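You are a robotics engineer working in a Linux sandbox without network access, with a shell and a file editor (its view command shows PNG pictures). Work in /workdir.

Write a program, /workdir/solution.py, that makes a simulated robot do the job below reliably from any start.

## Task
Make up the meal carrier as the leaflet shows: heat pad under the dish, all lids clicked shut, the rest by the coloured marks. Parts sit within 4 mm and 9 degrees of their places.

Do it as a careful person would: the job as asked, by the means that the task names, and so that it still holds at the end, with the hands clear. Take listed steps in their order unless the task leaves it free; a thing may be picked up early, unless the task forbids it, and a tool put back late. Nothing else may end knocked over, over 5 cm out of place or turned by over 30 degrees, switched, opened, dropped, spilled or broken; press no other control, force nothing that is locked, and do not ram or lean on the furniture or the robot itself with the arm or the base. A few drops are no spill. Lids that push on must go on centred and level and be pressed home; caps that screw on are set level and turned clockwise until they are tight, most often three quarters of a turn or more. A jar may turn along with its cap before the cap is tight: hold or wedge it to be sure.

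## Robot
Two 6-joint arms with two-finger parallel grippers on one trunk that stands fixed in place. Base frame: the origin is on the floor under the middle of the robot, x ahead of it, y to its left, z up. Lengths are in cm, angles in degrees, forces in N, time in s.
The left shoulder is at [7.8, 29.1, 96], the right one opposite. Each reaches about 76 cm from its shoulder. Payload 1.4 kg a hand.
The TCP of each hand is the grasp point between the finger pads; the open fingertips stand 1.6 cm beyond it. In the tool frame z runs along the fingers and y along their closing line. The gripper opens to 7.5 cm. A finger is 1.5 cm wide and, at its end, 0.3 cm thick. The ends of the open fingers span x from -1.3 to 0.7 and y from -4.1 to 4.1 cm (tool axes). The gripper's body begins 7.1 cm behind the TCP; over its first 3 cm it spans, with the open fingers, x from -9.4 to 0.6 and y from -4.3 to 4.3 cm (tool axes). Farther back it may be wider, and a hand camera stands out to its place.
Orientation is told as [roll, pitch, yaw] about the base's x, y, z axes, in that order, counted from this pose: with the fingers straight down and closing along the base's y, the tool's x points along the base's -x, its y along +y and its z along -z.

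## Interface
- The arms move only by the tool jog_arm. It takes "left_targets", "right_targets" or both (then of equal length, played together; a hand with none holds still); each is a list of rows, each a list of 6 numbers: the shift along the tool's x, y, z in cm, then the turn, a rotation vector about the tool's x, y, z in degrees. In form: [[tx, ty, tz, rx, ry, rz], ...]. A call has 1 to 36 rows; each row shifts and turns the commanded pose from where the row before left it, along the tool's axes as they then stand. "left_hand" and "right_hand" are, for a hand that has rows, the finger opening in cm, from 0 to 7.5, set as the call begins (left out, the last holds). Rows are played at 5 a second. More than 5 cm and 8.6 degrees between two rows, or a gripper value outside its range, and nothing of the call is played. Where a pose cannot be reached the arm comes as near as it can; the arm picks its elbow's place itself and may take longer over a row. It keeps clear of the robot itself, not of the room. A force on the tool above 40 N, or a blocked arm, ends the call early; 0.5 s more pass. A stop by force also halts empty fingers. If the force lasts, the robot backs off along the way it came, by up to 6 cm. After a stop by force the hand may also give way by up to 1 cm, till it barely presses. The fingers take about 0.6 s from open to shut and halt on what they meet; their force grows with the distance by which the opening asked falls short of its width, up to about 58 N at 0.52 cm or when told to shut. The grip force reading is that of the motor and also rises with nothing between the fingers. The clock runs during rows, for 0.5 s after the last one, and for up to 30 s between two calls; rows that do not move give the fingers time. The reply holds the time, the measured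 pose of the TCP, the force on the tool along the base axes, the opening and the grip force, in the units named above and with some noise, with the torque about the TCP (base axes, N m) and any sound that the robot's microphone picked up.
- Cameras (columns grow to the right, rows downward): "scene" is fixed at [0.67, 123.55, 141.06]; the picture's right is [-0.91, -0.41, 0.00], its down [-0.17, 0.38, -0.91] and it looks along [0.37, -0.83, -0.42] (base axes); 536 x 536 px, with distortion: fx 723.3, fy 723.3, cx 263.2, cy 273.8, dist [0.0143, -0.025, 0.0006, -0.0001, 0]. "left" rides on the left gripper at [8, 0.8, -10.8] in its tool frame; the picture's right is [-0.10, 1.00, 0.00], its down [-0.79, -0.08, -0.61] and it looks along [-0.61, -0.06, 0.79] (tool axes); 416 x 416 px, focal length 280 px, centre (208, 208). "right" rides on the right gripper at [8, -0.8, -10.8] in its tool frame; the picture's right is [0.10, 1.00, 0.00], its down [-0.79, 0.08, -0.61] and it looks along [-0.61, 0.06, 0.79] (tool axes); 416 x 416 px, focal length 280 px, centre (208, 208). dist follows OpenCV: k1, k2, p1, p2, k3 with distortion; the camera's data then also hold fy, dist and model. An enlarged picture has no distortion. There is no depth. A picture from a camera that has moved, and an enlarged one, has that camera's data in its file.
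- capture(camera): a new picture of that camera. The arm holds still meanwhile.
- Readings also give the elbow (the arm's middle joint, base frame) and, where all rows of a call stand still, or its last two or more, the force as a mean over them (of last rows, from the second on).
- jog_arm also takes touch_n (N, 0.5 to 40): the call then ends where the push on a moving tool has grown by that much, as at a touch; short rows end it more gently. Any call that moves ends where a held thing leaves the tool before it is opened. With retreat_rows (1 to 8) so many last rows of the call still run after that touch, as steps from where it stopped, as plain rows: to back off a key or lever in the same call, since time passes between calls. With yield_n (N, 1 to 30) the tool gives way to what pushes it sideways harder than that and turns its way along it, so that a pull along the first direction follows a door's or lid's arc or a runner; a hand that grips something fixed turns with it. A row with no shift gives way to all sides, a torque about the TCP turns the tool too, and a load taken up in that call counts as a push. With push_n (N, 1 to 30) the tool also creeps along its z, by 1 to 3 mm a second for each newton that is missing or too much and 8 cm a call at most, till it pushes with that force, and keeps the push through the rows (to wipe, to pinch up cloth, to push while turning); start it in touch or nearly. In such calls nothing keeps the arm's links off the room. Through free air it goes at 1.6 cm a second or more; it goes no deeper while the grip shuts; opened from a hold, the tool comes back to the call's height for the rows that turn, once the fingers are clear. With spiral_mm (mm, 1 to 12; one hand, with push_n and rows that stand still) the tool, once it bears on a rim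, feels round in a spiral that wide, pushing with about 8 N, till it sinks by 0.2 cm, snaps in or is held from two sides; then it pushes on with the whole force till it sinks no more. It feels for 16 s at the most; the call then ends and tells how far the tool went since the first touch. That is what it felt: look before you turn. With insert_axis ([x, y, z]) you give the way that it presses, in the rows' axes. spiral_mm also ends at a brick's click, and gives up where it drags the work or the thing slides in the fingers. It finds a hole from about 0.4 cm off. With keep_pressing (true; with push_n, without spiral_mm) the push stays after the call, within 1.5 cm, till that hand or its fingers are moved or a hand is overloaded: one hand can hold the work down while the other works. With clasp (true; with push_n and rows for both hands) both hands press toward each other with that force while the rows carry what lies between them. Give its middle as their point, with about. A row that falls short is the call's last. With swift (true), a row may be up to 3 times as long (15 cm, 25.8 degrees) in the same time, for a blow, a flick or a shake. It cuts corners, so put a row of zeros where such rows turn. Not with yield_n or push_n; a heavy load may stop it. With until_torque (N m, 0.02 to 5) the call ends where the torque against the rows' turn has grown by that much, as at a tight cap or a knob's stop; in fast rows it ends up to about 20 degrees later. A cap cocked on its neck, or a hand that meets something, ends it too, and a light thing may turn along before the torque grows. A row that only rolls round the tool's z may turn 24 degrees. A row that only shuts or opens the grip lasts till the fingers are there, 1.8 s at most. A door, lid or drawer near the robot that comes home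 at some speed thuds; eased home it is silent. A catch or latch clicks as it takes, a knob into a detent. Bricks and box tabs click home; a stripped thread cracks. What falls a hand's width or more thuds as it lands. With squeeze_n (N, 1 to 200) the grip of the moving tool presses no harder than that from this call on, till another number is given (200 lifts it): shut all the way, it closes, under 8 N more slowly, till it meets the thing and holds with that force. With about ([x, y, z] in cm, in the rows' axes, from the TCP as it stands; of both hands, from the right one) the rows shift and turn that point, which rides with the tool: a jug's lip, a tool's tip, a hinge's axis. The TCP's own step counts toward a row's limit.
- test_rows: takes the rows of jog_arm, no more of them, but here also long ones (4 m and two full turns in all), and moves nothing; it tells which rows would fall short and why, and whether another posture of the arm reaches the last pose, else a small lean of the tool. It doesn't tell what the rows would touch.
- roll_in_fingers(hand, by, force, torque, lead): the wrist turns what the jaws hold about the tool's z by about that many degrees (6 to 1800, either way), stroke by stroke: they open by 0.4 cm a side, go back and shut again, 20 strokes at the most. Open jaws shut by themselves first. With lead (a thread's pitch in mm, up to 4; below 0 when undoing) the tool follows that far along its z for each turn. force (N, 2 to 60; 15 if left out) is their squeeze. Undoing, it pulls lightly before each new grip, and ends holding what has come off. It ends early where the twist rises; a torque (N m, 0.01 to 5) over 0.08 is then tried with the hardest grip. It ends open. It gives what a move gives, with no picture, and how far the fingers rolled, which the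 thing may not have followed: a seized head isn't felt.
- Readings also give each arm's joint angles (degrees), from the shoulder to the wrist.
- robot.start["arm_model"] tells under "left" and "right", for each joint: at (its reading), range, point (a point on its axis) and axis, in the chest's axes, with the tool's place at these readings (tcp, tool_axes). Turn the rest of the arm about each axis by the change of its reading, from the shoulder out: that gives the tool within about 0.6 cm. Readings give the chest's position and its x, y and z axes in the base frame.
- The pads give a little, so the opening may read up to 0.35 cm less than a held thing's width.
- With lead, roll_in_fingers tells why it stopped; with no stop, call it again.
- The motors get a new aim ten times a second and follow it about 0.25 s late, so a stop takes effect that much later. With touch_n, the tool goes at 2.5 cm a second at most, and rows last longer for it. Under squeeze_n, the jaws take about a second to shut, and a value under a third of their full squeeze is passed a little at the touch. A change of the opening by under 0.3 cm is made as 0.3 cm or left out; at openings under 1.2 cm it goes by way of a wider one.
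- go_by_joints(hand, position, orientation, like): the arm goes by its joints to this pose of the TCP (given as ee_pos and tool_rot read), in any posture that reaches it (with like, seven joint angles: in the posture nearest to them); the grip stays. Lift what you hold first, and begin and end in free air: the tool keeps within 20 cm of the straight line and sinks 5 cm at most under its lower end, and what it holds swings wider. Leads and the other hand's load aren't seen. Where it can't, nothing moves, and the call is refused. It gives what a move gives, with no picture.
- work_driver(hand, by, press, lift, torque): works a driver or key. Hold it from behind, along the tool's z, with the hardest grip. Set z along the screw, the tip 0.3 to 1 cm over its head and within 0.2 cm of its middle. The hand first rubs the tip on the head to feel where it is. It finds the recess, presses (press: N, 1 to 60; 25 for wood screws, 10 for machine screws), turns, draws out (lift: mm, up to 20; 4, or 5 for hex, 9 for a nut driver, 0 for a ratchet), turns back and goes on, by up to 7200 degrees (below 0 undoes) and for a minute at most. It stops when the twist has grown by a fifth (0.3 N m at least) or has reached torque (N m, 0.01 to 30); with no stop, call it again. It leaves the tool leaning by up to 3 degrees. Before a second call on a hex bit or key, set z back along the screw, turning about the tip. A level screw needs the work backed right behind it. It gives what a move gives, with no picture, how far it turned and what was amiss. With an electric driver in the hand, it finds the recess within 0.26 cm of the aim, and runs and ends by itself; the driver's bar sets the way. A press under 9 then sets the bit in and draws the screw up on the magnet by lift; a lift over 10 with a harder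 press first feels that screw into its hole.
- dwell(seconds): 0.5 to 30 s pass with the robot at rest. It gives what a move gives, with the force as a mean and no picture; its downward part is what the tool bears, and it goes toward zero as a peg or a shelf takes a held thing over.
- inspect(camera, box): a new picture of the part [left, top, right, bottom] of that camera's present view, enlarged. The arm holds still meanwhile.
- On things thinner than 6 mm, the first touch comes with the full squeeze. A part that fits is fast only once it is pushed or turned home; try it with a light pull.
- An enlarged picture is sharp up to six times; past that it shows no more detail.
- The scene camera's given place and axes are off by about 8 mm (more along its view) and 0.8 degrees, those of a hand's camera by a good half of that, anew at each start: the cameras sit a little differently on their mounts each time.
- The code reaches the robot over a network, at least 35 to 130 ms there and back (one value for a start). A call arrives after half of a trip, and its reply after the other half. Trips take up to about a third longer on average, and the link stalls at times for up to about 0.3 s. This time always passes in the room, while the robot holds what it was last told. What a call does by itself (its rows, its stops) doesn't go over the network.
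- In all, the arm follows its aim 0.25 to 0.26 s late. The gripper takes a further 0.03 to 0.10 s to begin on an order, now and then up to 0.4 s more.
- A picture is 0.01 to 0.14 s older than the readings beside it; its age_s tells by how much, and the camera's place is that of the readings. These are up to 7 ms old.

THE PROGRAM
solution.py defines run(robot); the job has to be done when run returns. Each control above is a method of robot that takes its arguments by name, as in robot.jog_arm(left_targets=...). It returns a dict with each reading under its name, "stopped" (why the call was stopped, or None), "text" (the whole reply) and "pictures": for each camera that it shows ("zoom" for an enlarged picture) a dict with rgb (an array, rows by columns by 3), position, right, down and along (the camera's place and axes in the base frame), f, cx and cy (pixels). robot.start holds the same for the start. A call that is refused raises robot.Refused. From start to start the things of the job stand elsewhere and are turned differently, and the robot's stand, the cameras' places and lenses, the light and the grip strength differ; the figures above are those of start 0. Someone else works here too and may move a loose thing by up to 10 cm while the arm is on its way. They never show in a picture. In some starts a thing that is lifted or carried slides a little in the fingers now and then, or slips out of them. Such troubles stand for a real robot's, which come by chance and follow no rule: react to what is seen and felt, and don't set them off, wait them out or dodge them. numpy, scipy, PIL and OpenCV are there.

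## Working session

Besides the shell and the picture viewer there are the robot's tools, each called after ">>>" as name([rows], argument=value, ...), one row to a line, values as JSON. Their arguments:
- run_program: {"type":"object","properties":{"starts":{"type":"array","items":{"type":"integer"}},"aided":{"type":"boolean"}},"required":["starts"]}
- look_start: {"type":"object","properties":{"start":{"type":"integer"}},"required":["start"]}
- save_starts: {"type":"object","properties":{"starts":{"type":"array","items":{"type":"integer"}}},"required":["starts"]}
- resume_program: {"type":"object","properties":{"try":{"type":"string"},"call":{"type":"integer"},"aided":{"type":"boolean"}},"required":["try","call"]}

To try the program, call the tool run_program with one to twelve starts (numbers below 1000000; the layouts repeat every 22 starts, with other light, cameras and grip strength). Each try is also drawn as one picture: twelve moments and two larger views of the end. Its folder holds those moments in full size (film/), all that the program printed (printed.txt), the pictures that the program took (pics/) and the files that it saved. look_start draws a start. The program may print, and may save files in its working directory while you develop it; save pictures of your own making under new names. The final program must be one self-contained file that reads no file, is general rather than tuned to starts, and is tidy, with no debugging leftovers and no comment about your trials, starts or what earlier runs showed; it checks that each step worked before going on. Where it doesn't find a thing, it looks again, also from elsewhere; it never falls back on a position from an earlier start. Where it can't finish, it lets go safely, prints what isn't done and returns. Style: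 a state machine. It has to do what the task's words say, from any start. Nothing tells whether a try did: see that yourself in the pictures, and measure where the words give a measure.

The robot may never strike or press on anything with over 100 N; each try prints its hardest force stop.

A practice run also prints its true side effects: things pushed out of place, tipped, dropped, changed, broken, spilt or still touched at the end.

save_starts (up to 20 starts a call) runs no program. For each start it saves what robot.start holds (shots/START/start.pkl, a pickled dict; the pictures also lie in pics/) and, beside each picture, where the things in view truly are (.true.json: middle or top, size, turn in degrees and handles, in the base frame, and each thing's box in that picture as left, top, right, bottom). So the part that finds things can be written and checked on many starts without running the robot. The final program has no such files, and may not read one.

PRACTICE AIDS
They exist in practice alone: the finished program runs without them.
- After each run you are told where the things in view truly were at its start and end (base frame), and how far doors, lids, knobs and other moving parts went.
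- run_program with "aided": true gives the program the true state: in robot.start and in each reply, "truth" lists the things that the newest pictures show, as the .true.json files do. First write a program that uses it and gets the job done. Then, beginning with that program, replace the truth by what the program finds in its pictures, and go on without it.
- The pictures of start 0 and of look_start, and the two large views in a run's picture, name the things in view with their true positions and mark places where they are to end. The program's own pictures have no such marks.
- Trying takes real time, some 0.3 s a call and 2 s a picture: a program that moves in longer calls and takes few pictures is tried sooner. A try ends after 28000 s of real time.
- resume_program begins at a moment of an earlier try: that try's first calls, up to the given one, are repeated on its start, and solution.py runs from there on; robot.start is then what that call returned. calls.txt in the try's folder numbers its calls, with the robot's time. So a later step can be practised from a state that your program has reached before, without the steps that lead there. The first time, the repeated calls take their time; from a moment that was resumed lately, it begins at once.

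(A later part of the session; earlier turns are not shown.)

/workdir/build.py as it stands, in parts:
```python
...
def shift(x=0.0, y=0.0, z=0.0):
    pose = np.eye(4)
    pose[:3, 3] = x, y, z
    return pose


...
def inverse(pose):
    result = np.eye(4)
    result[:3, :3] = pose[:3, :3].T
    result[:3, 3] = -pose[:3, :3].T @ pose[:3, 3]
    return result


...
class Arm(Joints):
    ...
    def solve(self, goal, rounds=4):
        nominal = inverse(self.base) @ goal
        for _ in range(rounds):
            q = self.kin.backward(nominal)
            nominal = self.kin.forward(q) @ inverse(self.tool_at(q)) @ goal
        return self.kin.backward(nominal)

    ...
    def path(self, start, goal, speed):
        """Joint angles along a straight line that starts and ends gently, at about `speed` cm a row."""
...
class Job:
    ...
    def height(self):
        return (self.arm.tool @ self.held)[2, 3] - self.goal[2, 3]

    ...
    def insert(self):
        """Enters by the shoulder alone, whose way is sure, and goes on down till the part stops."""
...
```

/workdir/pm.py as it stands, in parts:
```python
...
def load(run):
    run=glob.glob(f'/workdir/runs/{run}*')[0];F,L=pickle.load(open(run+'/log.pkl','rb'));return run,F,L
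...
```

```bash
cd /workdir && cat src/i_job.py; cat ev.py; cat lg.py; cat g1.py; cat pm.py
```

```text
# ---------------------------------------------------------------- the job

FINGERTIP = shift(0.6, 0, 1.6)
RETRY_SHIFTS = [(0, 0), (0, 0.1), (0, 0), (0, -0.1), (0.1, 0), (-0.1, 0)]
SEARCH_PLACES = [(x, y) for y in (-34, 34, -16, 16, 0) for x in (6, -8)]


def loose_about(pose, pivot, *deviations):
    """The covariance of a pose that may shift along the pivot's axes and turn about them."""
    lever = np.kron(np.eye(2), pivot[:3, :3])
    lever[:3, 3:] = np.radians(np.cross(pivot[:3, :3].T, pose[:3, 3] - pivot[:3, 3])).T
    return lever @ spread(*deviations) @ lever.T


class Job:
    """The state machine. Each state is a method that returns the next one."""

    def __init__(self, robot):
        self.world = World(robot)
        self.arm = self.part = self.transfer = self.held = self.source = self.goal = None
        self.reviews = 0
        self.surveyed = False

    def use(self, arm):
        if self.arm not in (None, arm):
            self.world.park(self.arm)
        self.arm = arm

    def survey(self):
        world, sightings = self.world, []
        for arm in world.arms:
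            world.calibrate(arm)
            sightings.append(world.survey(arm, world.survey_views(arm)))
            world.park(arm)
        world.calibrate_side()
        world.recognise(sightings)
        lids = [part for part in world.parts if part.name == "snap lid" and part.pose is not None]
        for lid, pose in zip(lids, sorted((lid.pose for lid in lids), key=lambda pose: pose[1, 3])):
            lid.pose = pose
        self.surveyed = True
        return self.choose

    def choose(self):
        part = self.part = next((part for part in self.world.parts if not part.done), None)
        if part is None:
            return self.review
        if part.pose is None:
            return self.find
        part.tries += 1
        if part.tries > 8:
            raise Unfinished("the %s could not be put in" % part.name)
        self.transfer = self.world.plan(part)
        self.use(self.transfer.arm)
        return self.approach

    def find(self):
        """Looks for the part round its last place, and then all over the table."""
        part, world = self.part, self.world
        places = list(SEARCH_PLACES)
        if part.last_place is not None:
            places = sorted(places + [part.last_place], key=lambda place: np.linalg.norm(part.last_place - place))
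        for place in places:
            self.use(world.nearest_arm(place))
            views = world.views_on(self.arm, place)
            for gone in world.missing([other for other in world.parts if not other.done], views):
                gone.lose()
            for stand in world.missing([other.stand for other in world.parts if other.stand], views):
                stand.pose = None
            world.recognise([(views, world.on_floor(grid(*place, 13, 13)))], (LEVEL, ASKEW))
            if part.pose is not None:
                return self.choose
        raise Unfinished("the %s was not found" % part.name)

    def lost(self):
        self.part.lose()
        return self.choose

    def grasp_pose(self):
        grip = self.transfer.grip
        return best_turn(self.arm, self.part, self.part.pose, grip.pose, grip.opening, self.world.things(), 5)[1] @ grip.pose

    def approach(self):
        """Looks at the part from just above it."""
        arm, part, grip = self.arm, self.part, self.transfer.grip
        above = shift(z=part.height - grip.hold.height + 1.6) @ self.grasp_pose()
        arm.follow(route(arm, above, self.world.things()), grip=grip.opening)
        view, expected = self.world.look(arm), part.pose
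        fit = locate(part, expected, LEVEL, [view], self.world.things())
        if fit.quality < 0.5:
            return self.lost
        part.pose = fit.pose
        if part.in_seat() and (part.snapped or not part.snaps):
            part.done = True
        moved = np.linalg.norm(difference(fit.pose, expected)[:3]) + np.linalg.norm(difference(arm.tool, above)[:2]) / 3
        return self.choose if part.done or moved > 1.0 else self.grasp

    def grasp(self):
        arm, part, grip = self.arm, self.part, self.transfer.grip
        goal = self.grasp_pose()
        over = shift(z=part.height - grip.hold.height + 0.8) @ goal
        arm.follow(arm.path(arm.tool, over, 1.0) + arm.path(over, shift(z=0.1) @ goal, 1.0))
        arm.settle(TIP, goal @ TIP, 0.15, (-0.12, 0.22))
        self.held = inverse(arm.tool) @ goal @ inverse(grip.settled)
        self.held[1, 3] = inverse(grip.settled)[1, 3]
        self.source = arm.tool @ self.held
        arm.shut(part.squeeze, part.least_opening)
        return self.lift if self.grips_well() else self.let_go

    def grips_well(self):
        width = self.transfer.grip.hold.width
        return 0.7 * width - 0.05 < self.arm.width < width + 0.5

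    def see_held(self, views, twist=0, lean=0):
        """Measures how the part sits in the fingers; says whether it is there."""
        frame = self.arm.tool
        for slack in (1, 2):
            loose = loose_about(frame @ self.held, frame @ TIP, 0.3, 0.1, 0.3, 2 + twist / 3 + lean / 2, 5, 3 + twist / 2)
            loose[2, 2] += 0.5 ** 2
            fit = locate(self.part.squeezed, frame @ self.held, slack ** 2 * loose, views, self.world.things(self.part))
            if fit.quality > 0.45:
                self.held, self.part.pose = inverse(frame) @ fit.pose, fit.pose
                return True
        return False

    def lift(self):
        arm, part, grip = self.arm, self.part, self.transfer.grip
        clear = part.stand.height if part.stand else 0
        for height in np.arange(0.8, clear + 0.5, 0.8):
            arm.creep(self.held, shift(z=height) @ self.source)
        for height in (2.5, 4.5):
            arm.move(shift(z=clear + height) @ self.source @ inverse(self.held), 1.2)
            part.pose = arm.tool @ self.held
            if self.see_held([self.world.look(arm)], abs(grip.twist), abs(grip.lean)):
                arm.heard = ""
                return self.carry
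        return self.put_back

    def hover(self, pose, height):
        """Takes the held part to above a pose."""
        goal = shift(z=height + 0.8 + SLIDE) @ pose @ inverse(self.held)
        self.arm.follow(route(self.arm, goal, self.world.things(self.part), thing_cloud(self.part, self.held)))
        self.part.pose = self.arm.tool @ self.held

    def put_back(self):
        """Sets down what the hand holds where it was taken."""
        self.goal = self.source
        self.hover(self.source, self.part.stand.height if self.part.stand else 0)
        self.lower()
        return self.let_go

    def let_go(self):
        self.part.pose, self.held = self.arm.tool @ self.held, None
        self.arm.release(self.transfer.grip.opening)
        self.arm.rise(self.part.height + 1)
        return self.lost

    def carry(self):
        arm, part, transfer = self.arm, self.part, self.transfer
        self.goal = best_turn(arm, part, transfer.target, inverse(self.held), arm.width + 0.8,
                              self.world.things(part), transfer.depth + 2)[1]
        self.hover(self.goal, transfer.depth)
        return self.aim

    def aim(self):
        """Measures the part against its seat, and brings it just above that."""
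        arm, part, transfer, world = self.arm, self.part, self.transfer, self.world
        part.pose = arm.tool @ self.held
        views = world.look_twice(arm, part.pose[:3, 3])
        if not self.see_held(views):
            return self.back_out
        if np.linalg.norm(difference(self.goal, part.pose)[:2]) > 2.5:
            return self.back_out
        if transfer.depth and part.host is not world.carrier:
            host = locate(part.host, part.host.pose, spread(0.2, 0.2, 0.03, 0.2, 0.2, 1.5), views, world.things())
            if host.quality > 0.5:
                self.goal = host.pose @ inverse(part.host.pose) @ self.goal
                part.host.pose = host.pose
        self.goal = shift(*RETRY_SHIFTS[part.misses % len(RETRY_SHIFTS)]) @ self.goal
        for rim in sorted({transfer.depth, transfer.entry}, reverse=True):
            tolerance = 0.06 if rim == transfer.entry > 0 else 0.25
            if not arm.settle(self.held, shift(z=rim) @ self.goal, tolerance, (0.2, 0.65), self.turning()):
                return self.back_out
        return self.insert

    def back_out(self):
        """Draws the part up for a new try."""
        self.part.misses += 1
        self.arm.rise(max(self.transfer.depth + 1.2 - self.height(), 0.5))
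        return self.carry if self.part.misses % 6 else self.put_back

    def turning(self):
        return self.part.bound if self.part.period else 0

    def height(self):
        return (self.arm.tool @ self.held)[2, 3] - self.goal[2, 3]

    def lower(self, careful=math.inf):
        """Goes down till the part stops; in short steps while it is higher than `careful`."""
        while self.height() > 0.08:
            step = min(0.8 if self.height() > careful else 1.6, self.height() + 0.3)
            if self.arm.creep(self.held, shift(z=self.height() - step) @ self.goal, self.turning()) > -0.15:
                break

    def insert(self):
        """Enters by the shoulder alone, whose way is sure, and goes on down till the part stops."""
        arm, entry = self.arm, self.transfer.entry
        for _ in range(3):
            if self.height() > entry - 0.12:
                arm.follow(arm.q + np.outer((0.5, 1), arm.slant(self.held)[1]) * (self.height() - entry + 0.35), False)
        if self.height() < entry + 0.1:
            self.lower(entry - 1)
        if self.height() > 0.28:
            return self.back_out
        return self.press if self.part.snaps and entry else self.release

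    def push_home(self, carried):
        """Presses harder and harder till the lid clicks."""
        for force in (18, 27, 34):
            if "snap" not in self.arm.heard:
                self.arm.press(carried, force)
        self.part.snapped = "snap" in self.arm.heard

    def press(self):
        self.push_home(self.held)
        return self.release

    def release(self):
        arm, part = self.arm, self.part
        part.pose, self.held = arm.tool @ self.held, None
        arm.release(self.transfer.grip.hold.width + 0.9)
        arm.rise(part.height - self.transfer.grip.hold.height + 1.8)
        return self.check

    def check(self):
        """Looks whether the part has come to rest where it should."""
        part = self.part
        views, things = self.world.look_twice(self.arm, part.pose[:3, 3]), self.world.things()
        seated = Fit(part, self.goal, spread(0.2, 0.2, 0.1 if part.snaps else 0.04, 0.3, 0.3, 2), views, things,
                     (6, 4, 3, 2, 2, 2), upright(part.pose, self.goal[2, 3]))
        free = seated if seated.quality > 0.75 else locate(part, part.pose, ASKEW / 4, views, things)
        best = seated if seated.quality > 0.8 * free.quality else free
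        if best.quality < 0.45 and not part.snapped:
            return self.lost
        part.pose = best.pose if best.quality > 0.45 else self.goal
        part.done = part.snapped or part.in_seat() and not part.snaps
        return self.tamp if part.in_seat() and not part.done else self.choose

    def tamp(self):
        """Presses a lid that lies in place with both fingertips, to either side of its middle."""
        arm, part = self.arm, self.part
        goal = arm.tool @ FINGERTIP
        goal[:3, 3] = apply(part.pose, (0, 0, part.solids[0].high))
        arm.stay(1, grip=3.0)
        arm.settle(FINGERTIP, goal, 0.12, (0.1, 0.6))
        arm.creep(FINGERTIP, shift(z=-0.3) @ goal)
        self.push_home(FINGERTIP)
        arm.rise(3)
        part.done = part.snapped
        return self.choose

    def recover(self):
        """Goes on after a stopped move."""
        if not self.surveyed:
            raise Unfinished("a move of the survey was stopped")
        if self.part:
            self.part.stops.append(self.arm.hand)
        if self.held is None:
            return self.choose
        self.part.snapped = self.part.snaps and "snap" in self.arm.heard
        if self.part.snapped:
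            return self.release
        self.arm.stay(3)
        return self.back_out if self.grips_well() else self.let_go

    def review(self):
        """Looks over the whole carrier once more."""
        world = self.world
        self.reviews += 1
        for place in ((2, 8), (2, -9)) if self.reviews < 3 else ():
            self.use(world.nearest_arm(place))
            for part in world.missing([part for part in world.parts if not part.snaps], world.views_on(self.arm, place)):
                part.lose()
        return self.finish if all(part.done for part in world.parts) else self.choose

    def finish(self):
        self.use(None)

    def give_up(self):
        if self.held is not None:
            self.put_back()()
        return self.finish


def run(robot):
    job = Job(robot)
    state, stops, failed = job.survey, 0, False
    while state:
        try:
            state = state()
        except (Interrupted, Unfinished, robot.Refused) as trouble:
            stops += 1
            if failed:
                job.arm and job.arm.release(OPEN)
                break
            failed = not isinstance(trouble, Interrupted) or stops > 20
            state = job.give_up if failed else job.recover
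            if failed:
                print("Stopped: %s." % trouble)
    left = [part.name for part in job.world.parts if not part.done]
    print("Not done: %s." % ", ".join(left) if left else "The carrier is made up.")
import sys,glob,re,itertools
for run in sorted(sum((glob.glob(f'runs/{a}*') for a in sys.argv[1:]),[])):
    ev=[]
    for l in open(run+'/log.txt'):
        m=re.match(r'\[(\d+) t=\d+ r=\d+\] (lost|put_back|let_go|back_out|tamp|recover|give_up|set_up) ?(.*)',l)
        if m: ev.append((m.group(2)+' '+m.group(3),m.group(1)))
        m=re.match(r'== (.*) try (\d)',l)
        if m and m.group(2)!='1' and not prev.endswith('depth 0.0'): ev.append(('RETRY '+m.group(1),last))
        if m: prev=l.split(' sag')[0]
        m=re.match(r'\[(\d+) ',l)
        if m: last=m.group(1)
        if l.startswith('   !') and 'snap' not in l and 'left the tool' not in l: ev.append((l.strip()[:90],''))
    print(run[5:],'; '.join(k+' '+','.join(x[1] for x in g) for k,g in itertools.groupby(ev,key=lambda e:e[0])))
import sys,re,glob
# lg.py run first last [width]
run=glob.glob(f'/workdir/runs/{sys.argv[1]}*')[0];a=int(sys.argv[2]);b=int(sys.argv[3]) if len(sys.argv)>3 else 9999;n=0
for l in open(run+'/log.txt'):
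    m=re.match(r'\[(\d+) ',l)
    if m: n=int(m.group(1))
    if a<=n<=b:
        l=re.sub(r' sag .*','',l);l=re.sub(r' r=\d+','',l);l=re.sub(r'(?<![\d])0\.','.',l);l=re.sub(r' +',' ',l).replace('[ ','[').replace(' ]',']')
        print(l.rstrip()[:170])
import sys,pickle,glob,re
run=glob.glob(f'runs/{sys.argv[1]}*')[0];a,b=int(sys.argv[2]),int(sys.argv[3])
F,L=pickle.load(open(run+'/log.pkl','rb'))
for n,k,kw,rep in L:
    if a<=n<=b and k not in('capture','inspect'):
        h='left' if 'left_targets' in kw or kw.get('hand')=='left' else 'right'
        print(n,k[:3],len(kw.get(h+'_targets',[])),{x:y for x,y in kw.items() if x.endswith('_hand') or x=='squeeze_n'},rep['time_s'],rep[h+'_ee_pos'],'w',rep[h+'_grip_width'],'f',rep[h+'_finger_force'],rep[h+'_ft_force'],(rep['stopped'] or '')[:60])
from dev import *
def load(run):
    run=glob.glob(f'/workdir/runs/{run}*')[0];F,L=pickle.load(open(run+'/log.pkl','rb'));return run,F,L
def things():
    C=make_carrier();T={p.name:p for p in make_parts(C)};T['carrier']=C;T['tray']=make_tray();T['leaflet']=make_leaflet();T['holder']=T['peg'].stand;return T
def view(run,f):
    p=pickle.load(open(f"{run}/v{f['call']}.pkl",'rb'));p['rgb']=cv2.imdecode(p['rgb'],1);v=View(p,f['view'],f['balance'])
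    v.free=np.unpackbits(f['free'])[:v.free.size].reshape(v.free.shape).astype(np.float32);return v
def others(f,T):
    o=[]
    for n,p in f['others']: t=copy.copy(T[n]);t.pose=p;o.append(t)
    return o
if __name__=='__main__':
    T=things();ims=[];lab=[];size=int(os.environ.get('S',500))
    for a in sys.argv[1:]:
        if '_' in a: run,F,L=load(a);continue
        c,_,n=a.partition(':');fs=[f for f in F if f['call']==int(c)]
        if n:
            f=[f for f in fs if f['name'].startswith(n)][-1];ims.append(overlay(view(run,f),[(T[f['name']],f['pose'])],4,others(f,T),size))
        else:
            v=view(run,fs[-1]);last={f['name']:f for f in fs}
            ims.append(cv2.resize(overlay(v,[(T[n],np.eye(4) if n=='carrier' else f['pose']) for n,f in last.items()],2,[o for o in others(fs[-1],T) if o.name not in last]),(size,size),interpolation=cv2.INTER_AREA))
        lab.append(a)
    sheet(ims,int(os.environ.get('C',3)),labels=lab)
```

```bash
cd /workdir && python3 ev.py 027; python3 lg.py 027_start23 295 420
```

```text
027_start22 back_out dish lid 133; back_out custard pot 199,208; lost soup pot 279; back_out snap lid 411,421; recover roll 557; back_out roll 558
027_start23 back_out snap lid 309,313,317,321,325,329; put_back snap lid 330; let_go snap lid 332; lost snap lid 334; RETRY snap lid 334; back_out snap lid 365,369,373; ! 387 None ["right hand out of reach, approached as far as the arm can: row 8 (row 8: the  ; recover snap lid 388; back_out snap lid 389,394,398; put_back snap lid 399; let_go snap lid 402; lost snap lid 404; RETRY snap lid 404; back_out straw 500; recover roll 578; back_out roll 579
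027_start24 back_out cup lid 275; back_out snap lid 323; RETRY snap lid 344; recover roll 478; back_out roll 479; back_out salt 564
027_start25 back_out heat pad 89; back_out custard pot 206; back_out soup pot 308; back_out snap lid 377; lost snap lid 415; RETRY snap lid 415; recover roll 537; back_out roll 538
027_start26 back_out cup 156; recover roll 432; back_out roll 433
027_start27 back_out heat pad 86; back_out snap lid 328,339,357; recover roll 510; back_out roll 511; RETRY spoon 608
027_start28 RETRY heat pad 63; back_out dish lid 132; recover roll 503; back_out roll 504
027_start29 back_out cup lid 296; lost snap lid 373; RETRY snap lid 373; recover roll 491; back_out roll 492,496,500,504,508,512; put_back roll 513; let_go roll 516; lost roll 518; RETRY roll 518; lost roll 532; RETRY roll 532; lost roll 546; RETRY roll 546
027_start30 recover roll 455; back_out roll 456
027_start31 
027_start44 back_out dish lid 139,150,163,172,183,193; put_back dish lid 194; let_go dish lid 198; lost dish lid 200; RETRY dish lid 200; back_out dish lid 222; back_out custard pot 278,289; back_out cup lid 408,424; back_out straw 537; recover roll 610; back_out roll 611; RETRY fork 730
027_start45 back_out snap lid 310; recover roll 459; back_out roll 460
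[309 t=612] back_out snap lid
 rise .50 -> [-.52 -.4 -.76] F [3. 2. -1.] w 5.64
[310 t=614] carry snap lid
[311 t=620] aim snap lid
 fit@312 carrier 341/374 d [.09 -.24 -.1 -.29 .07 -.18]
 fit@312 snap lid 124/148 d [-. -.13 .06 -1.14 -6.63 -1.21] at [2.95 -8.87 5.41] lean 7.8
[313 t=620] back_out snap lid
 rise .50 -> [.05 .04 .58] F [-7. -8. -2.] w 5.64
[314 t=622] carry snap lid
[315 t=626] aim snap lid
 fit@316 snap lid 133/154 d [.04 -.01 -.01 -.11 -.28 .22] at [1.07 -10.14 4.2] lean .7
[317 t=626] back_out snap lid
 rise .50 -> [.05 -.01 .06] F [-1. . -2.] w 5.64
[318 t=628] carry snap lid
[319 t=631] aim snap lid
 fit@320 snap lid 122/152 d [. . -. -.06 .03 -.76] at [1.23 -10.02 4.75] lean .7
[321 t=631] back_out snap lid
 rise .50 -> [.13 .24 .87] F [-8. -9. -3.] w 5.64
[322 t=634] carry snap lid
[323 t=636] aim snap lid
 fit@324 snap lid 125/152 d [-.02 . .01 .22 .06 .21] at [1.18 -10.03 4.5] lean .3
[325 t=636] back_out snap lid
 rise .50 -> [-.27 -.35 -.35] F [-1. 1. -1.] w 5.64
[326 t=639] carry snap lid
[327 t=641] aim snap lid
 fit@328 carrier 352/382 d [-.25 .11 -.09 . .14 .12]
 fit@328 snap lid 123/154 d [.02 -.01 -.02 -.14 .05 -.89] at [1.8 -9.66 5.34] lean 1.8
[329 t=641] back_out snap lid
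 rise .50 -> [.13 -.13 .42] F [3. 3. -.] w 5.64
[330 t=644] put_back snap lid
 creep from [-.47 -.03 1.6] to [.06 -.03 .16] z -3.14 F [1. 2. -3.]
[332 t=652] let_go snap lid
 rise 2.10 -> [.53 .02 2.72] F [-1. 2. 1.] w 7.43
[334 t=655] lost snap lid
[334 t=655] find snap lid
== snap lid try 2 right cost 3.16 tilt 45 twist 0 lean 0 depth .7
[340 t=666] approach snap lid
 fit@342 carrier 252/380 d [-.1 .03 -.12 -.24 -.02 .13]
 fit@342 snap lid 88/119 d [-.04 -.01 .01 .31 -.07 2.23] at [-10.66 -41.5 -3.19] lean .3
[342 t=670] grasp snap lid
 settle 2 calls [.12 .06 -.18] -> [-.03 -.05 -.22 -.22 .72 .04]
[347 t=679] lift snap lid
 fit@349 carrier 309/555 d [-.23 .05 -.13 -.09 -.03 .16]
 fit@349 snap lid 72/83 d [.04 .02 .07 .15 -.41 -.04] at [-9.89 -41.5 .34] lean 2.5
[349 t=681] carry snap lid
[350 t=689] aim snap lid
 fit@351 snap lid 131/150 d [.14 .28 -.01 7.2 -4.99 -.45] at [8.69 -3.03 2.7] lean 7.5
 fit@351 custard pot 21/30 d [.07 .11 -. -.01 .01 -.08] at [8.94 -2.73 -2.24] lean .4
 settle 13 calls [.24 .32 .06] -> [2.76 2.32 -.13 -.03 -.06 -.06]
[365 t=725] back_out snap lid
 rise 1.07 -> [.16 -.01 1.68] F [. 2. -.] w 5.67
[366 t=727] carry snap lid
[367 t=734] aim snap lid
 fit@368 carrier 340/374 d [.25 -.14 -.05 -.44 .08 .08]
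 fit@368 snap lid 59/125 d [.76 .18 1.86 -.69 3.12 1.44] at [3.03 -8.86 7.23] lean 2.1
[369 t=734] back_out snap lid
 rise .50 -> [-.27 .15 .67] F [-2. -2. -2.] w 5.67
[370 t=737] carry snap lid
[371 t=740] aim snap lid
 fit@372 carrier 355/399 d [-.27 .09 -.1 .07 .11 -.02]
 fit@372 snap lid 58/106 d [.91 -.28 1.81 3.05 12.61 1.37] at [4.66 -8.02 8.25] lean 11.7
[373 t=740] back_out snap lid
 rise .50 -> [.11 -.06 .46] F [5. 8. .] w 5.67
[374 t=742] carry snap lid
[375 t=750] aim snap lid
 fit@376 snap lid 15/35 d [.06 -.01 -.14 1.95 .35 -.42] at [8.86 -2.74 6.57] lean 3.3
 fit@376 snap lid 32/59 d [-.36 -1.01 -3.53 24.97 -8.41 -1.99] at [8.44 -3.75 3.18] lean 27.9
 fit@376 custard pot 40/66 d [.04 .03 . -.12 -.03 .05] at [8.98 -2.7 -2.23] lean .5
 ! 387 None ["right hand out of reach, approached as far as the arm can: row 8 (row 8: the arm can't take that pose from this posture; short by 1.0 cm and 2.0 degrees)"]
 INTERRUPTED a pose was out of reach
[388 t=796] recover snap lid
[389 t=798] back_out snap lid
 rise .50 -> [-.16 .29 .75] F [-5. -5. -1.] w 5.67
[390 t=800] carry snap lid
[392 t=809] aim snap lid
 fit@393 snap lid 141/151 d [.12 -.71 -.49 2.34 -8.4 .07] at [2.76 -9.47 3.39] lean 8.3
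[394 t=809] back_out snap lid
 rise .58 -> [-.13 -.11 1.18] F [3. 3. -.] w 5.67
[395 t=811] carry snap lid
[396 t=815] aim snap lid
 fit@397 snap lid 136/151 d [. . .01 .2 .01 -.05] at [-.16 -10.86 5.76] lean 2.4
[398 t=815] back_out snap lid
 rise .50 -> [.25 .48 1.53] F [-5. -4. -1.] w 5.67
[399 t=818] put_back snap lid
 creep from [.32 -.03 1.6] to [-.01 .01 -.06] z -2.91 F [2. 1. -4.]
 creep from [-.01 .01 .58] to [.14 .02 .34] z -3.15 F [1. 1. -1.]
[402 t=827] let_go snap lid
 rise 2.10 -> [.31 .04 2.79] F [-2. 1. 1.] w 7.36
[404 t=830] lost snap lid
[404 t=830] find snap lid
== snap lid try 3 left cost 3.60 tilt 40 twist 0 lean 0 depth .7
[411 t=847] approach snap lid
 fit@413 snap lid 96/120 d [.01 -.33 .39 -.44 -.16 -1.91] at [-10.65 -41.9 -2.78] lean .5
[413 t=853] grasp snap lid
 settle 0 calls [-.12 -. .1] -> [-.13 .02 .1 -.3 -.24 .33]
[416 t=859] lift snap lid
 fit@418 snap lid 57/80 d [-.17 .21 .12 -.31 .02 .42] at [-10.75 -41.59 -.55] lean .4
[418 t=862] carry snap lid
[420 t=871] aim snap lid
 fit@421 snap lid 97/129 d [.18 -.07 -.07 -.53 -.52 .48] at [9.17 -2.7 4.71] lean 1.7
 fit@421 custard pot 90/150 d [-.27 -.2 -.02 .08 .01 .21] at [8.71 -2.9 -2.25] lean .4
 settle 6 calls [-.48 -.17 -1.96] -> [.04 .02 -.59 .11 .24 -1.33]
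```

```bash
cd /workdir && python3 lg.py 027_start23 285 309; grep "^==" runs/027_start23/log.txt | sed 's/ sag.*//'; grep -h "^== \(snap lid\|custard\)" runs/027_*/log.txt | sed 's/ sag.*//' | sort | uniq -c | sort -k3,4 -k7,7 -k9,9n | head -70
```

```text
[291 t=574] lift snap lid
 fit@293 carrier 304/507 d [-.12 .03 -.14 -.23 -.08 .14]
 fit@293 snap lid 73/85 d [.25 .12 .05 -. -.44 .17] at [-10. -41.4 -.14] lean 1.7
[293 t=576] carry snap lid
[294 t=585] aim snap lid
 fit@295 snap lid 127/158 d [.19 .3 -.02 2.09 -4.68 .19] at [8.5 -2.88 2.85] lean 3.8
 fit@295 custard pot 21/28 d [.12 -.01 . . .02 .08] at [8.87 -2.84 -2.23] lean .4
 settle 13 calls [.36 .07 -.09] -> [.51 .56 -.7 -.33 .39 .23]
[309 t=612] back_out snap lid
 rise .50 -> [-.52 -.4 -.76] F [3. 2. -1.] w 5.64
== heat pad try 1 left cost 7.26 tilt 35 twist 10 lean 0 depth 3.0
== dish try 1 left cost 0.42 tilt 20 twist 0 lean 0 depth 1.4
== dish lid try 1 left cost 1.49 tilt 10 twist 0 lean 0 depth 0.7
== cup try 1 right cost 0.27 tilt 35 twist 0 lean 0 depth 2.6
== custard pot try 1 left cost 0.52 tilt 25 twist 0 lean 0 depth 2.2
== pea pot try 1 right cost 0.16 tilt 25 twist 0 lean 0 depth 0.0
== pea pot try 2 left cost 0.50 tilt 20 twist 0 lean 0 depth 2.2
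== soup pot try 1 left cost 0.68 tilt 35 twist 0 lean 0 depth 2.2
== cup lid try 1 right cost 1.86 tilt 35 twist 0 lean 0 depth 0.8
== snap lid try 1 right cost 3.39 tilt 45 twist 0 lean 0 depth 0.7
== snap lid try 2 right cost 3.16 tilt 45 twist 0 lean 0 depth 0.7
== snap lid try 3 left cost 3.60 tilt 40 twist 0 lean 0 depth 0.7
== snap lid try 1 left cost 1.79 tilt 25 twist 0 lean 0 depth 0.7
== snap lid try 1 left cost 1.53 tilt 20 twist 0 lean 0 depth 0.7
== straw try 1 right cost 0.57 tilt 45 twist 0 lean 0 depth 9.1
== jam try 1 right cost 1.57 tilt 30 twist 0 lean 0 depth 0.8
== butter try 1 left cost 1.52 tilt 35 twist 0 lean 0 depth 0.8
== roll try 1 left cost 1.84 tilt 30 twist 0 lean 0 depth 1.2
== peg try 1 right cost 1.08 tilt 25 twist 0 lean 0 depth 1.6
== pepper try 1 right cost 0.53 tilt 25 twist 0 lean 0 depth 1.6
== salt try 1 right cost 0.64 tilt 30 twist 0 lean 0 depth 1.6
== spoon try 1 left cost 1.61 tilt 15 twist 0 lean 0 depth 0.8
== fork try 1 left cost 2.53 tilt 10 twist 0 lean 0 depth 0.8
      2 == custard pot try 1 left cost 0.52 tilt 25 twist 0 lean 0 depth 2.2
      1 == custard pot try 1 left cost 0.54 tilt 25 twist 0 lean 0 depth 2.2
      2 == custard pot try 1 left cost 0.65 tilt 35 twist 0 lean 0 depth 2.2
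      1 == custard pot try 1 left cost 0.67 tilt 35 twist 0 lean 0 depth 2.2
      1 == custard pot try 1 right cost 0.77 tilt 40 twist 0 lean 0 depth 2.2
      1 == custard pot try 1 right cost 0.80 tilt 40 twist 0 lean 0 depth 2.2
      2 == custard pot try 1 right cost 0.84 tilt 40 twist 0 lean 0 depth 2.2
      1 == custard pot try 1 right cost 0.88 tilt 45 twist 0 lean 0 depth 2.2
      1 == snap lid try 1 left cost 1.20 tilt 20 twist 0 lean 0 depth 0.7
      1 == snap lid try 1 left cost 1.24 tilt 20 twist 0 lean 0 depth 0.7
      1 == snap lid try 2 left cost 1.25 tilt 30 twist 0 lean 0 depth 0.7
      1 == snap lid try 1 left cost 1.42 tilt 25 twist 0 lean 0 depth 0.7
      1 == snap lid try 1 left cost 1.48 tilt 35 twist 0 lean 0 depth 0.7
      2 == snap lid try 1 left cost 1.49 tilt 35 twist 0 lean 0 depth 0.7
      1 == snap lid try 1 left cost 1.53 tilt 20 twist 0 lean 0 depth 0.7
      1 == snap lid try 1 left cost 1.56 tilt 25 twist 0 lean 0 depth 0.7
      1 == snap lid try 1 left cost 1.56 tilt 35 twist 0 lean 0 depth 0.7
      2 == snap lid try 1 left cost 1.64 tilt 25 twist 0 lean 0 depth 0.7
      1 == snap lid try 1 left cost 1.70 tilt 30 twist 0 lean 0 depth 0.7
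      1 == snap lid try 2 left cost 1.72 tilt 40 twist 0 lean 0 depth 0.7
      1 == snap lid try 1 left cost 1.74 tilt 25 twist 0 lean 0 depth 0.7
      1 == snap lid try 1 left cost 1.79 tilt 25 twist 0 lean 0 depth 0.7
      1 == snap lid try 2 left cost 1.98 tilt 45 twist 0 lean 0 depth 0.7
      1 == snap lid try 2 left cost 2.04 tilt 45 twist 0 lean 0 depth 0.7
      1 == snap lid try 1 left cost 2.09 tilt 40 twist 0 lean 0 depth 0.7
      1 == snap lid try 1 left cost 2.12 tilt 40 twist 0 lean 0 depth 0.7
      1 == snap lid try 1 left cost 2.16 tilt 40 twist 0 lean 0 depth 0.7
      1 == snap lid try 1 left cost 2.37 tilt 45 twist 0 lean 0 depth 0.7
      1 == snap lid try 1 left cost 2.50 tilt 45 twist 0 lean 0 depth 0.7
      1 == snap lid try 1 left cost 2.51 tilt 45 twist 0 lean 0 depth 0.7
      1 == snap lid try 1 left cost 2.70 tilt 45 twist 0 lean 0 depth 0.7
      1 == snap lid try 1 left cost 2.98 tilt 40 twist 0 lean 0 depth 0.7
      1 == snap lid try 3 left cost 3.60 tilt 40 twist 0 lean 0 depth 0.7
      1 == snap lid try 1 right cost 2.13 tilt 40 twist 0 lean 0 depth 0.7
      1 == snap lid try 1 right cost 2.30 tilt 40 twist 0 lean 0 depth 0.7
      1 == snap lid try 1 right cost 2.34 tilt 40 twist 0 lean 0 depth 0.7
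      3 == snap lid try 1 right cost 2.35 tilt 40 twist 0 lean 0 depth 0.7
      1 == snap lid try 1 right cost 2.49 tilt 20 twist 0 lean 0 depth 0.0
      1 == snap lid try 1 right cost 2.59 tilt 40 twist 0 lean 0 depth 0.7
      1 == snap lid try 1 right cost 2.63 tilt 40 twist 0 lean 0 depth 0.7
      1 == snap lid try 2 right cost 3.16 tilt 45 twist 0 lean 0 depth 0.7
      1 == snap lid try 1 right cost 3.39 tilt 45 twist 0 lean 0 depth 0.7
      1 == snap lid try 1 right cost 3.40 tilt 45 twist 0 lean 0 depth 0.7
```

```bash
cd /workdir && cat q5.py; python3 q5.py 027_start23 293 310
```

```text
import sys,pickle,glob,numpy as np
sys.path.insert(0,'/workdir')
import harness
from build import *
np.set_printoptions(precision=2,suppress=True,linewidth=220)
run=glob.glob(f'runs/{sys.argv[1]}*')[0];a,b=int(sys.argv[2]),int(sys.argv[3])
F,L=pickle.load(open(run+'/log.pkl','rb'))
cks=sorted(int(f.split('ck')[-1][:-4]) for f in glob.glob(run+'/ck*.pkl'))
c=max(k for k in cks if k<=a);job,name=pickle.load(open(f'{run}/ck{c}.pkl','rb'));arm=job.arm;h=arm.hand
cmd=arm.kin.forward(arm.command);print('straight',arm.kin.straight,'sag',arm.sag,'fr',arm.friction)
for n,k,kw,rep in L:
    if n<=c or n>b: continue
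    if n-1 in cks:
        job,name=pickle.load(open(f'{run}/ck{n-1}.pkl','rb'));arm=job.arm
        if n>a: print('--',name,'sag',arm.sag,'fr',arm.friction)
    if k!='jog_arm' or h+'_targets' not in kw: continue
    qs=[]
    for r in kw[h+'_targets']: cmd=cmd@nudged(np.eye(4),r);qs.append(arm.kin.backward(cmd))
    q=arm.kin.angles(rep[h+'_joint angles'])
    T=arm.tool_at(q)@(job.held if job.held is not None else TIP)
    if n>=a: print(n,len(qs),'q',q,'lag',(qs[-4 if len(qs)>4 else 0]-q)[:5],'P',T[:3,3],'F',np.array(rep[h+'_ft_force']).round(0))
straight 13.739187769039205 sag [ 0.03  0.32 -0.2  -0.08 -0.02 -0.08] fr [0.43 1.7  1.35 1.68 1.06 0.86]
-- carry sag [ 0.03  0.32 -0.2  -0.08 -0.02 -0.08] fr [0.43 1.7  1.35 1.68 1.06 0.86]
294 36 q [42.9 66.8 39.  28.4 -8.7 10.4] lag [ 0.44 -2.52  0.58 -1.67 -1.03] P [ 8.3  -2.97  2.92] F [6. 6. 0.]
-- aim sag [ 0.03 -0.59 -0.75  0.06  0.04 -0.32] fr [0.43 1.74 1.33 1.67 1.05 0.85]
297 4 q [42.9 66.7 39.  27.1 -9.5 11.4] lag [ 0.43 -3.06  0.49 -2.39 -1.45] P [ 8.8  -2.74  3.38] F [ 5.  5. -1.]
298 8 q [42.  73.5 21.4 41.5 -7.3 10.6] lag [-0.63 -0.03  1.69 -0.39  1.42] P [ 8.13 -3.54  3.97] F [3. 3. 0.]
299 7 q [41.5 71.  27.1 38.5 -6.6 10.7] lag [-0.34  1.53 -2.77  1.56  0.93] P [ 8.34 -3.93  3.7 ] F [-2. -0. -1.]
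300 7 q [41.9 71.6 23.7 39.1 -7.  10.7] lag [ 0.4   1.53  0.04  1.34 -0.85] P [ 8.62 -3.15  5.12] F [-3. -3. -2.]
301 8 q [42.  70.3 30.1 37.1 -7.  10.9] lag [ 0.31  3.16 -5.71  3.36  0.25] P [ 7.85 -3.84  2.86] F [11.  9.  1.]
302 7 q [41.9 70.2 26.6 37.5 -7.  10.4] lag [ 0.4   3.95 -3.07  3.67  0.28] P [ 8.66 -3.22  5.15] F [-11.  -9.   0.]
303 8 q [41.9 74.4 20.1 41.8 -6.9 10.4] lag [ 0.41  0.1   3.32 -0.29  0.14] P [ 8.19 -3.45  3.73] F [-5. -5. -0.]
304 4 q [41.9 74.7 20.  39.  -7.1 10.4] lag [ 0.4   1.96  0.01 -2.26 -1.02] P [ 9.02 -2.77  4.11] F [-5. -4.  0.]
305 7 q [42.1 70.1 30.5 36.9 -7.  10.8] lag [ 0.21  3.86 -6.55  4.06  1.33] P [ 7.77 -3.78  2.87] F [ 0. -1. -1.]
306 7 q [41.6 72.1 24.6 39.7 -7.1 10.7] lag [-0.44  2.58 -1.54  1.97  0.35] P [ 8.42 -3.86  3.85] F [-5. -5. -0.]
307 7 q [42.  71.2 27.8 38.8 -6.6 10.8] lag [ 0.31  3.62 -4.39  2.67  0.93] P [ 7.67 -3.78  2.97] F [4. 2. 0.]
308 7 q [41.9 75.  20.2 42.1 -6.8 10.6] lag [ 0.4   0.42  2.55 -0.36 -1.05] P [ 7.95 -3.61  2.94] F [-3. -2.  0.]
309 7 q [42.  72.5 24.5 39.3 -7.1 11. ] lag [ 0.3   2.2  -0.84  1.71 -0.9 ] P [ 8.18 -3.43  3.56] F [-4. -5. -0.]
-- back_out sag [-0.18  0.25 -0.33  0.11  0.08  0.12] fr [0.44 2.2  1.23 1.8  1.11 0.87]
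310 6 q [42.1 69.7 31.5 36.6 -7.1 11.2] lag [ 0.26 -3.03  0.57 -1.39  0.22] P [ 7.84 -3.63  2.63] F [ 3.  2. -1.]
```

```bash
cd /workdir && cat > q12.py <<'E'
import sys,pickle,glob,numpy as np,re
sys.path.insert(0,'/workdir')
import harness
from build import *
np.set_printoptions(precision=2,suppress=True,linewidth=220)
rows=[]
for run in sorted(sum((glob.glob(f'runs/{a}*') for a in sys.argv[1:]),[])):
    st=[(int(m.group(1)),m.group(2)) for l in open(run+'/log.txt') for m in [re.match(r'\[(\d+) t=\d+ r=\d+\] (\w+)',l)] if m]
    for i,(n,s) in enumerate(st):
        if s=='aim' and st[i-2][1]=='lift':
            job,name=pickle.load(open(f'{run}/ck{n}.pkl','rb'));arm=job.arm
            if name!='aim': continue
            q=arm.solve(job.goal@inverse(job.held));q2=arm.solve(shift(z=job.transfer.depth+1.8)@job.goal@inverse(job.held))
            h=job.height()-job.transfer.depth
            j=i
            while j<len(st) and st[j][1] not in('check','put_back','let_go'): j+=1
            nb=sum(x[1]=='back_out' for x in st[i:j])
            rows.append((q[2]-arm.kin.straight,q2[2]-arm.kin.straight,h,st[i+1][0]-n-2,nb,job.part.name,arm.hand,run[-7:]))
rows.sort()
for r in rows[:22]: print('%.0f %.0f h %.1f calls %d backouts %d %s %s %s'%r)
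A=np.array([r[:5] for r in rows])
for a,b in((0,25),(25,35),(35,45),(45,60),(60,80),(80,150)):
    m=(A[:,0]>=a)&(A[:,0]<b);print(a,b,m.sum(),'h',np.percentile(A[m,2],[0,10,50,90,100]),'calls',A[m,3].mean().round(1),'bo',(A[m,4]>0).mean().round(2))
E
python3 q12.py 027
```

```text
23 15 h 2.2 calls 8 backouts 1 snap lid right start45
23 16 h 0.0 calls 13 backouts 6 snap lid right start23
26 20 h 2.2 calls 8 backouts 0 snap lid right start28
26 22 h 1.8 calls 10 backouts 1 snap lid right start24
28 23 h 1.2 calls 7 backouts 0 snap lid right start22
29 24 h 0.5 calls 2 backouts 0 snap lid right start44
29 25 h 0.2 calls 13 backouts 6 snap lid right start23
33 28 h 2.1 calls 3 backouts 0 snap lid left start28
33 27 h 1.5 calls 6 backouts 2 custard pot right start44
33 29 h 0.3 calls 6 backouts 0 snap lid right start30
34 27 h 2.7 calls 13 backouts 2 custard pot right start22
35 28 h 3.0 calls 5 backouts 0 pea pot left start22
35 29 h 1.4 calls 8 backouts 0 custard pot right start30
36 32 h -0.3 calls 8 backouts 1 snap lid right start25
36 31 h 2.3 calls 5 backouts 0 cup lid right start26
37 31 h 1.1 calls 5 backouts 0 pea pot left start28
37 34 h 1.2 calls 9 backouts 3 snap lid right start27
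37 31 h 2.6 calls 2 backouts 0 pea pot left start44
39 33 h 3.2 calls 2 backouts 0 cup lid right start23
39 33 h 0.1 calls 3 backouts 1 custard pot right start25
39 34 h 2.4 calls 2 backouts 0 cup lid right start28
40 34 h 3.1 calls 8 backouts 0 cup lid right start45
0 25 2 h [0.03 0.24 1.1  1.95 2.17] calls 10.5 bo 1.0
25 35 11 h [0.22 0.25 1.47 2.67 2.96] calls 7.4 bo 0.36
35 45 23 h [-0.35  0.88  2.03  3.01  3.83] calls 5.2 bo 0.35
45 60 86 h [1.03 1.47 1.75 2.23 2.56] calls 3.8 bo 0.08
60 80 73 h [0.81 1.31 1.74 2.07 2.28] calls 3.5 bo 0.04
80 150 37 h [1.1  1.48 1.71 2.02 2.42] calls 3.7 bo 0.0
```

```bash
cd /workdir && python3 lg.py 027_start44 118 235 | grep -v "carry\|rise\|aim dish\|back_out" | cut -c1-150
```

```text
[122 t=235] lift dish lid
 fit@124 dish lid 101/116 d [-.03 -. .01 .39 .21 -.24] at [2.51 29.18 -1.36] lean 1.0
 fit@127 dish lid 163/238 d [-.03 .13 .03 -.35 .64 -.21] at [-.79 10.24 5.] lean .8
 fit@127 dish 118/131 d [-.05 .14 .04 -. .05 -.22] at [-.88 10.36 -1.4] lean .2
 settle 6 calls [-.08 .11 -1.85] -> [.01 .02 -.49 -.01 .21 .03]
[134 t=259] insert dish lid
 creep from [-.04 -.02 .8] to [.02 .04 .65] z 2.94 F [11. -3. 5.]
 creep from [.02 .04 .77] to [.05 .03 .64] z 2.81 F [9. -4. 5.]
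 fit@142 dish lid 167/240 d [-.05 .09 .03 1.78 -.64 .06] at [-.91 10.12 4.61] lean 2.1
 fit@142 dish 119/129 d [. .02 -. .03 -.04 -.] at [-.88 10.38 -1.4] lean .2
 settle 4 calls [.09 .21 -1.5] -> [-.04 -. -.35 -.23 .02 -.13]
[147 t=280] insert dish lid
 fit@153 dish lid 165/242 d [.02 -.04 -.04 -.41 .15 .02] at [-.82 10.26 4.86] lean .4
 fit@153 dish 119/128 d [. -.01 .01 -.07 .01 -.01] at [-.88 10.37 -1.4] lean .2
 settle 5 calls [.01 -.05 -1.74] -> [-.03 .03 -.54 .2 -.12 .05]
[159 t=298] insert dish lid
 creep from [.1 -.07 .8] to [.12 -.08 .77] z 3.10 F [6. -. 3.]
 fit@166 dish lid 144/239 d [.04 .07 .11 .48 -.73 -.06] at [-.67 10.25 4.73] lean .9
 fit@166 dish 114/124 d [-. -.01 . -.01 . .07] at [-.88 10.36 -1.39] lean .2
 settle 2 calls [-.15 -.15 -1.62] -> [.01 .05 -.55 .16 -.02 -.05]
[169 t=314] insert dish lid
 fit@175 dish lid 169/241 d [-.04 -.21 -.17 -.32 .64 .] at [-.59 9.78 5.16] lean .7
 fit@175 dish 123/139 d [. -. -. -.02 .02 -.01] at [-.88 10.36 -1.39] lean .2
 settle 3 calls [-.12 .42 -2.05] -> [.04 -.01 -.37 -.04 -.06 -.02]
[179 t=330] insert dish lid
 creep from [-.02 .04 .8] to [-. .02 .78] z 3.05 F [8. -3. 5.]
 fit@186 dish lid 185/241 d [-. -. -. -.02 .01 -.09] at [-1.02 10.3 4.65] lean .7
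 fit@186 dish 94/105 d [.01 .02 -.01 .09 -.09 .15] at [-.86 10.37 -1.4] lean .2
 settle 2 calls [.11 -.09 -1.55] -> [.04 -.04 -.56 .27 .03 -.14]
[189 t=346] insert dish lid
 creep from [-.04 .01 .8] to [.06 -.05 .69] z 2.96 F [-3. 1. .]
[194 t=355] put_back dish lid
 creep from [.32 .16 1.6] to [-.09 -.1 .1] z -2.67 F [-4. -1. -1.]
 creep from [-.09 -.1 .86] to [-.08 .02 .37] z -3.16 F [6. -. 1.]
[198 t=372] let_go dish lid
[200 t=375] lost dish lid
[200 t=375] find dish lid
== dish lid try 2 left cost 1.79 tilt 15 twist 0 lean 0 depth .7
[206 t=385] approach dish lid
 fit@208 dish lid 152/179 d [-.04 -. -.05 .16 -.1 -.01] at [2.56 29.08 -3.23] lean .4
[208 t=394] grasp dish lid
 settle 0 calls [-.02 -.06 .06] -> [-.04 -.06 .06 -.18 -.2 .13]
[211 t=399] lift dish lid
 fit@213 dish lid 91/115 d [-.02 .04 -.01 .34 .44 -.] at [2.4 29.04 -1.08] lean 1.0
 fit@216 dish lid 191/262 d [-.05 -.13 -.79 -2.91 -.68 -.46] at [-.91 10.21 4.15] lean 2.9
 fit@216 dish 85/89 d [-. -.01 -. -.01 .01 .16] at [-.87 10.37 -1.4] lean .2
 settle 3 calls [.05 .14 -1.] -> [-.04 .01 -.48 .05 .09 -.02]
[220 t=418] insert dish lid
 creep from [. -.01 .8] to [-.07 -.01 .65] z 2.85 F [-4. 2. 1.]
 fit@225 dish lid 181/260 d [-.02 -.04 -. -.41 .78 .19] at [-1.06 10.26 4.62] lean 1.3
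 fit@225 dish 97/104 d [-.02 -.03 . .03 -.01 .03] at [-.88 10.33 -1.4] lean .2
 settle 3 calls [.18 .17 -1.47] -> [-.01 .02 -.25 -.41 -.25 .21]
[229 t=432] insert dish lid
 creep from [-.15 .02 .59] to [. -.07 .37] z 2.54 F [-5. 2. -2.]
[232 t=438] press dish lid
 ! 233 None ['heard: snap']
[233 t=442] release dish lid
[235 t=446] check dish lid
 fit@236 dish lid 250/363 d [.02 -.11 -.02 -.61 -.03 .27] at [-.85 10.32 2.46] lean .4
 fit@236 dish lid 265/363 d [.1 -.03 .09 -1.18 -.87 -.04] at [-.85 10.32 2.46] lean .5
== cup try 1 right cost .25 tilt 35 twist 0 lean 0 depth 2.6
```

```bash
cd /workdir && python3 lg.py 027_start29 478 494 | cut -c1-150; python3 g1.py 027_start29 484 494; python3 lg.py 027_start30 444 460 | cut -c1-150; python3 g1.py 027_start30 449 460; ls runs | tail -32 | tr '\n' ' '
```

```text
[478 t=898] release butter
 rise 2.70 -> [-.04 .02 2.94] F [-5. -4. -2.] w 4.5
[480 t=901] check butter
 fit@481 butter 146/162 d [.03 .08 .03 .11 -. .21] at [1.83 -8.12 -.77] lean .1
== roll try 1 left cost 1.79 tilt 25 twist 0 lean 0 depth 1.2
[483 t=908] approach roll
 fit@485 roll 93/93 d [-.02 .02 -. .01 -.03 -.08] at [9.97 40.3 -3.27] lean .0
[485 t=913] grasp roll
 settle 0 calls [-.05 -.02 -.08] -> [-.02 -.01 -.08 .13 .34 .]
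 ! 488 stopped in row 1 (left hand): the held thing left the tool; the commanded pose is now the measured one ['stopped in row 1 (left hand): the held
 INTERRUPTED stopped in row 1 (left hand): the held thing left the tool; the commanded pose is now the measured one
[491 t=921] recover roll
[492 t=923] back_out roll
 rise 3.91 -> [-.14 -.04 3.38] F [8. 2. 1.] w 4.33
[493 t=925] carry roll
[494 t=933] aim roll
 fit@495 roll 10/103 d [-.27 .06 -.1 1.22 6.06 -1.52] at [-1.25 -.74 1.76] lean 6.3
 fit@495 roll 14/109 d [-.23 .11 -.26 2.12 -.64 -1.79] at [-1.22 -.69 1.6] lean 2.2
484 jog 23 {'left_hand': 6.7} 912.7 [58.19, 48.75, 82.82] w 6.79 f 0.1 [7.7, 2.5, 1.0] 
486 jog 11 {} 915.6 [58.37, 49.03, 79.1] w 6.79 f 0.1 [0.8, -0.1, -0.6] 
487 jog 1 {'squeeze_n': 4, 'left_hand': 4.3} 917.7 [58.36, 49.06, 79.1] w 4.36 f 2.2 [0.9, -1.5, 0.1] 
488 jog 1 {'squeeze_n': 4, 'left_hand': 4.3} 918.2 [58.36, 49.06, 79.1] w 4.04 f 4.0 [1.6, 0.3, 0.7] stopped in row 1 (left hand): the held thing left the tool; 
489 jog 2 {} 919.7 [58.21, 48.95, 79.46] w 4.33 f 0.0 [-5.7, -2.3, -2.5] 
490 jog 2 {} 920.6 [58.03, 48.87, 80.15] w 4.33 f 0.1 [-1.9, -1.4, -4.1] 
491 go_ 0 {} 921.4 [57.94, 48.79, 80.09] w 4.33 f 0.0 [0.8, -0.3, -0.5] 
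492 jog 3 {} 922.6 [57.94, 48.79, 80.09] w 4.33 f 0.1 [0.4, 0.1, -0.4] 
493 jog 9 {} 924.9 [57.75, 48.9, 83.5] w 4.33 f 0.1 [7.7, 1.6, 0.9] 
494 jog 35 {} 932.7 [47.09, 8.31, 84.44] w 4.33 f 0.1 [3.9, -1.3, 0.0] 
[444 t=846] grasp roll
 settle 4 calls [-.33 -.12 -.49] -> [.02 .01 -.03 .11 -.02 .09]
 ! 451 stopped in row 1 (left hand): the held thing left the tool; the commanded pose is now the measured one ['stopped in row 1 (left hand): the held
 INTERRUPTED stopped in row 1 (left hand): the held thing left the tool; the commanded pose is now the measured one
[455 t=862] recover roll
[456 t=864] back_out roll
 rise 3.78 -> [-.25 -.09 3.49] F [8. 3. 1.] w 4.26
[457 t=866] carry roll
[458 t=874] aim roll
 fit@459 roll 87/102 d [.04 . -.01 .31 -1.16 -.04] at [-1.15 -.54 1.34] lean 1.0
 settle 2 calls [.15 -.06 -1.34] -> [-.01 .02 -.53 .35 -.09 .16]
449 jog 4 {} 855.9 [61.78, 45.87, 79.94] w 6.78 f 0.1 [5.3, 1.4, -1.2] 
450 jog 1 {'squeeze_n': 4, 'left_hand': 4.3} 858.1 [61.77, 45.87, 79.93] w 4.29 f 3.0 [1.1, 1.0, -0.4] 
451 jog 1 {'squeeze_n': 4, 'left_hand': 4.3} 858.5 [61.77, 45.87, 79.93] w 4.26 f 2.8 [0.7, 0.3, 0.1] stopped in row 1 (left hand): the held thing left the tool; 
452 jog 2 {} 859.5 [61.58, 45.7, 79.97] w 4.26 f 2.5 [-4.8, -2.0, -2.1] 
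453 jog 2 {} 860.4 [61.14, 45.59, 80.5] w 4.26 f 2.5 [-3.0, -1.0, -4.0] 
454 jog 2 {} 861.5 [60.84, 45.56, 81.19] w 4.26 f 3.1 [-0.1, 0.0, -6.1] 
455 go_ 0 {} 862.3 [60.87, 45.56, 81.08] w 4.26 f 2.6 [7.2, 1.5, -0.6] 
456 jog 3 {} 863.5 [60.86, 45.56, 81.07] w 4.26 f 2.9 [6.9, 3.1, 0.1] 
457 jog 9 {} 865.9 [60.57, 45.49, 84.55] w 4.26 f 2.4 [8.0, 2.9, 0.6] 
458 jog 34 {} 873.5 [49.99, 3.92, 84.78] w 4.26 f 3.0 [3.8, -3.1, -0.5] 
019_start2 020_start1 020_start2 020_start3 021_start1 021_start2 022_start3 023_start1 024_start0 024_start1 024_start2 024_start3 025_start22 025_start4 025_start5 025_start6 025_start7 025_start8 026_start14 026_start15 027_start22 027_start23 027_start24 027_start25 027_start26 027_start27 027_start28 027_start29 027_start30 027_start31 027_start44 027_start45 
```

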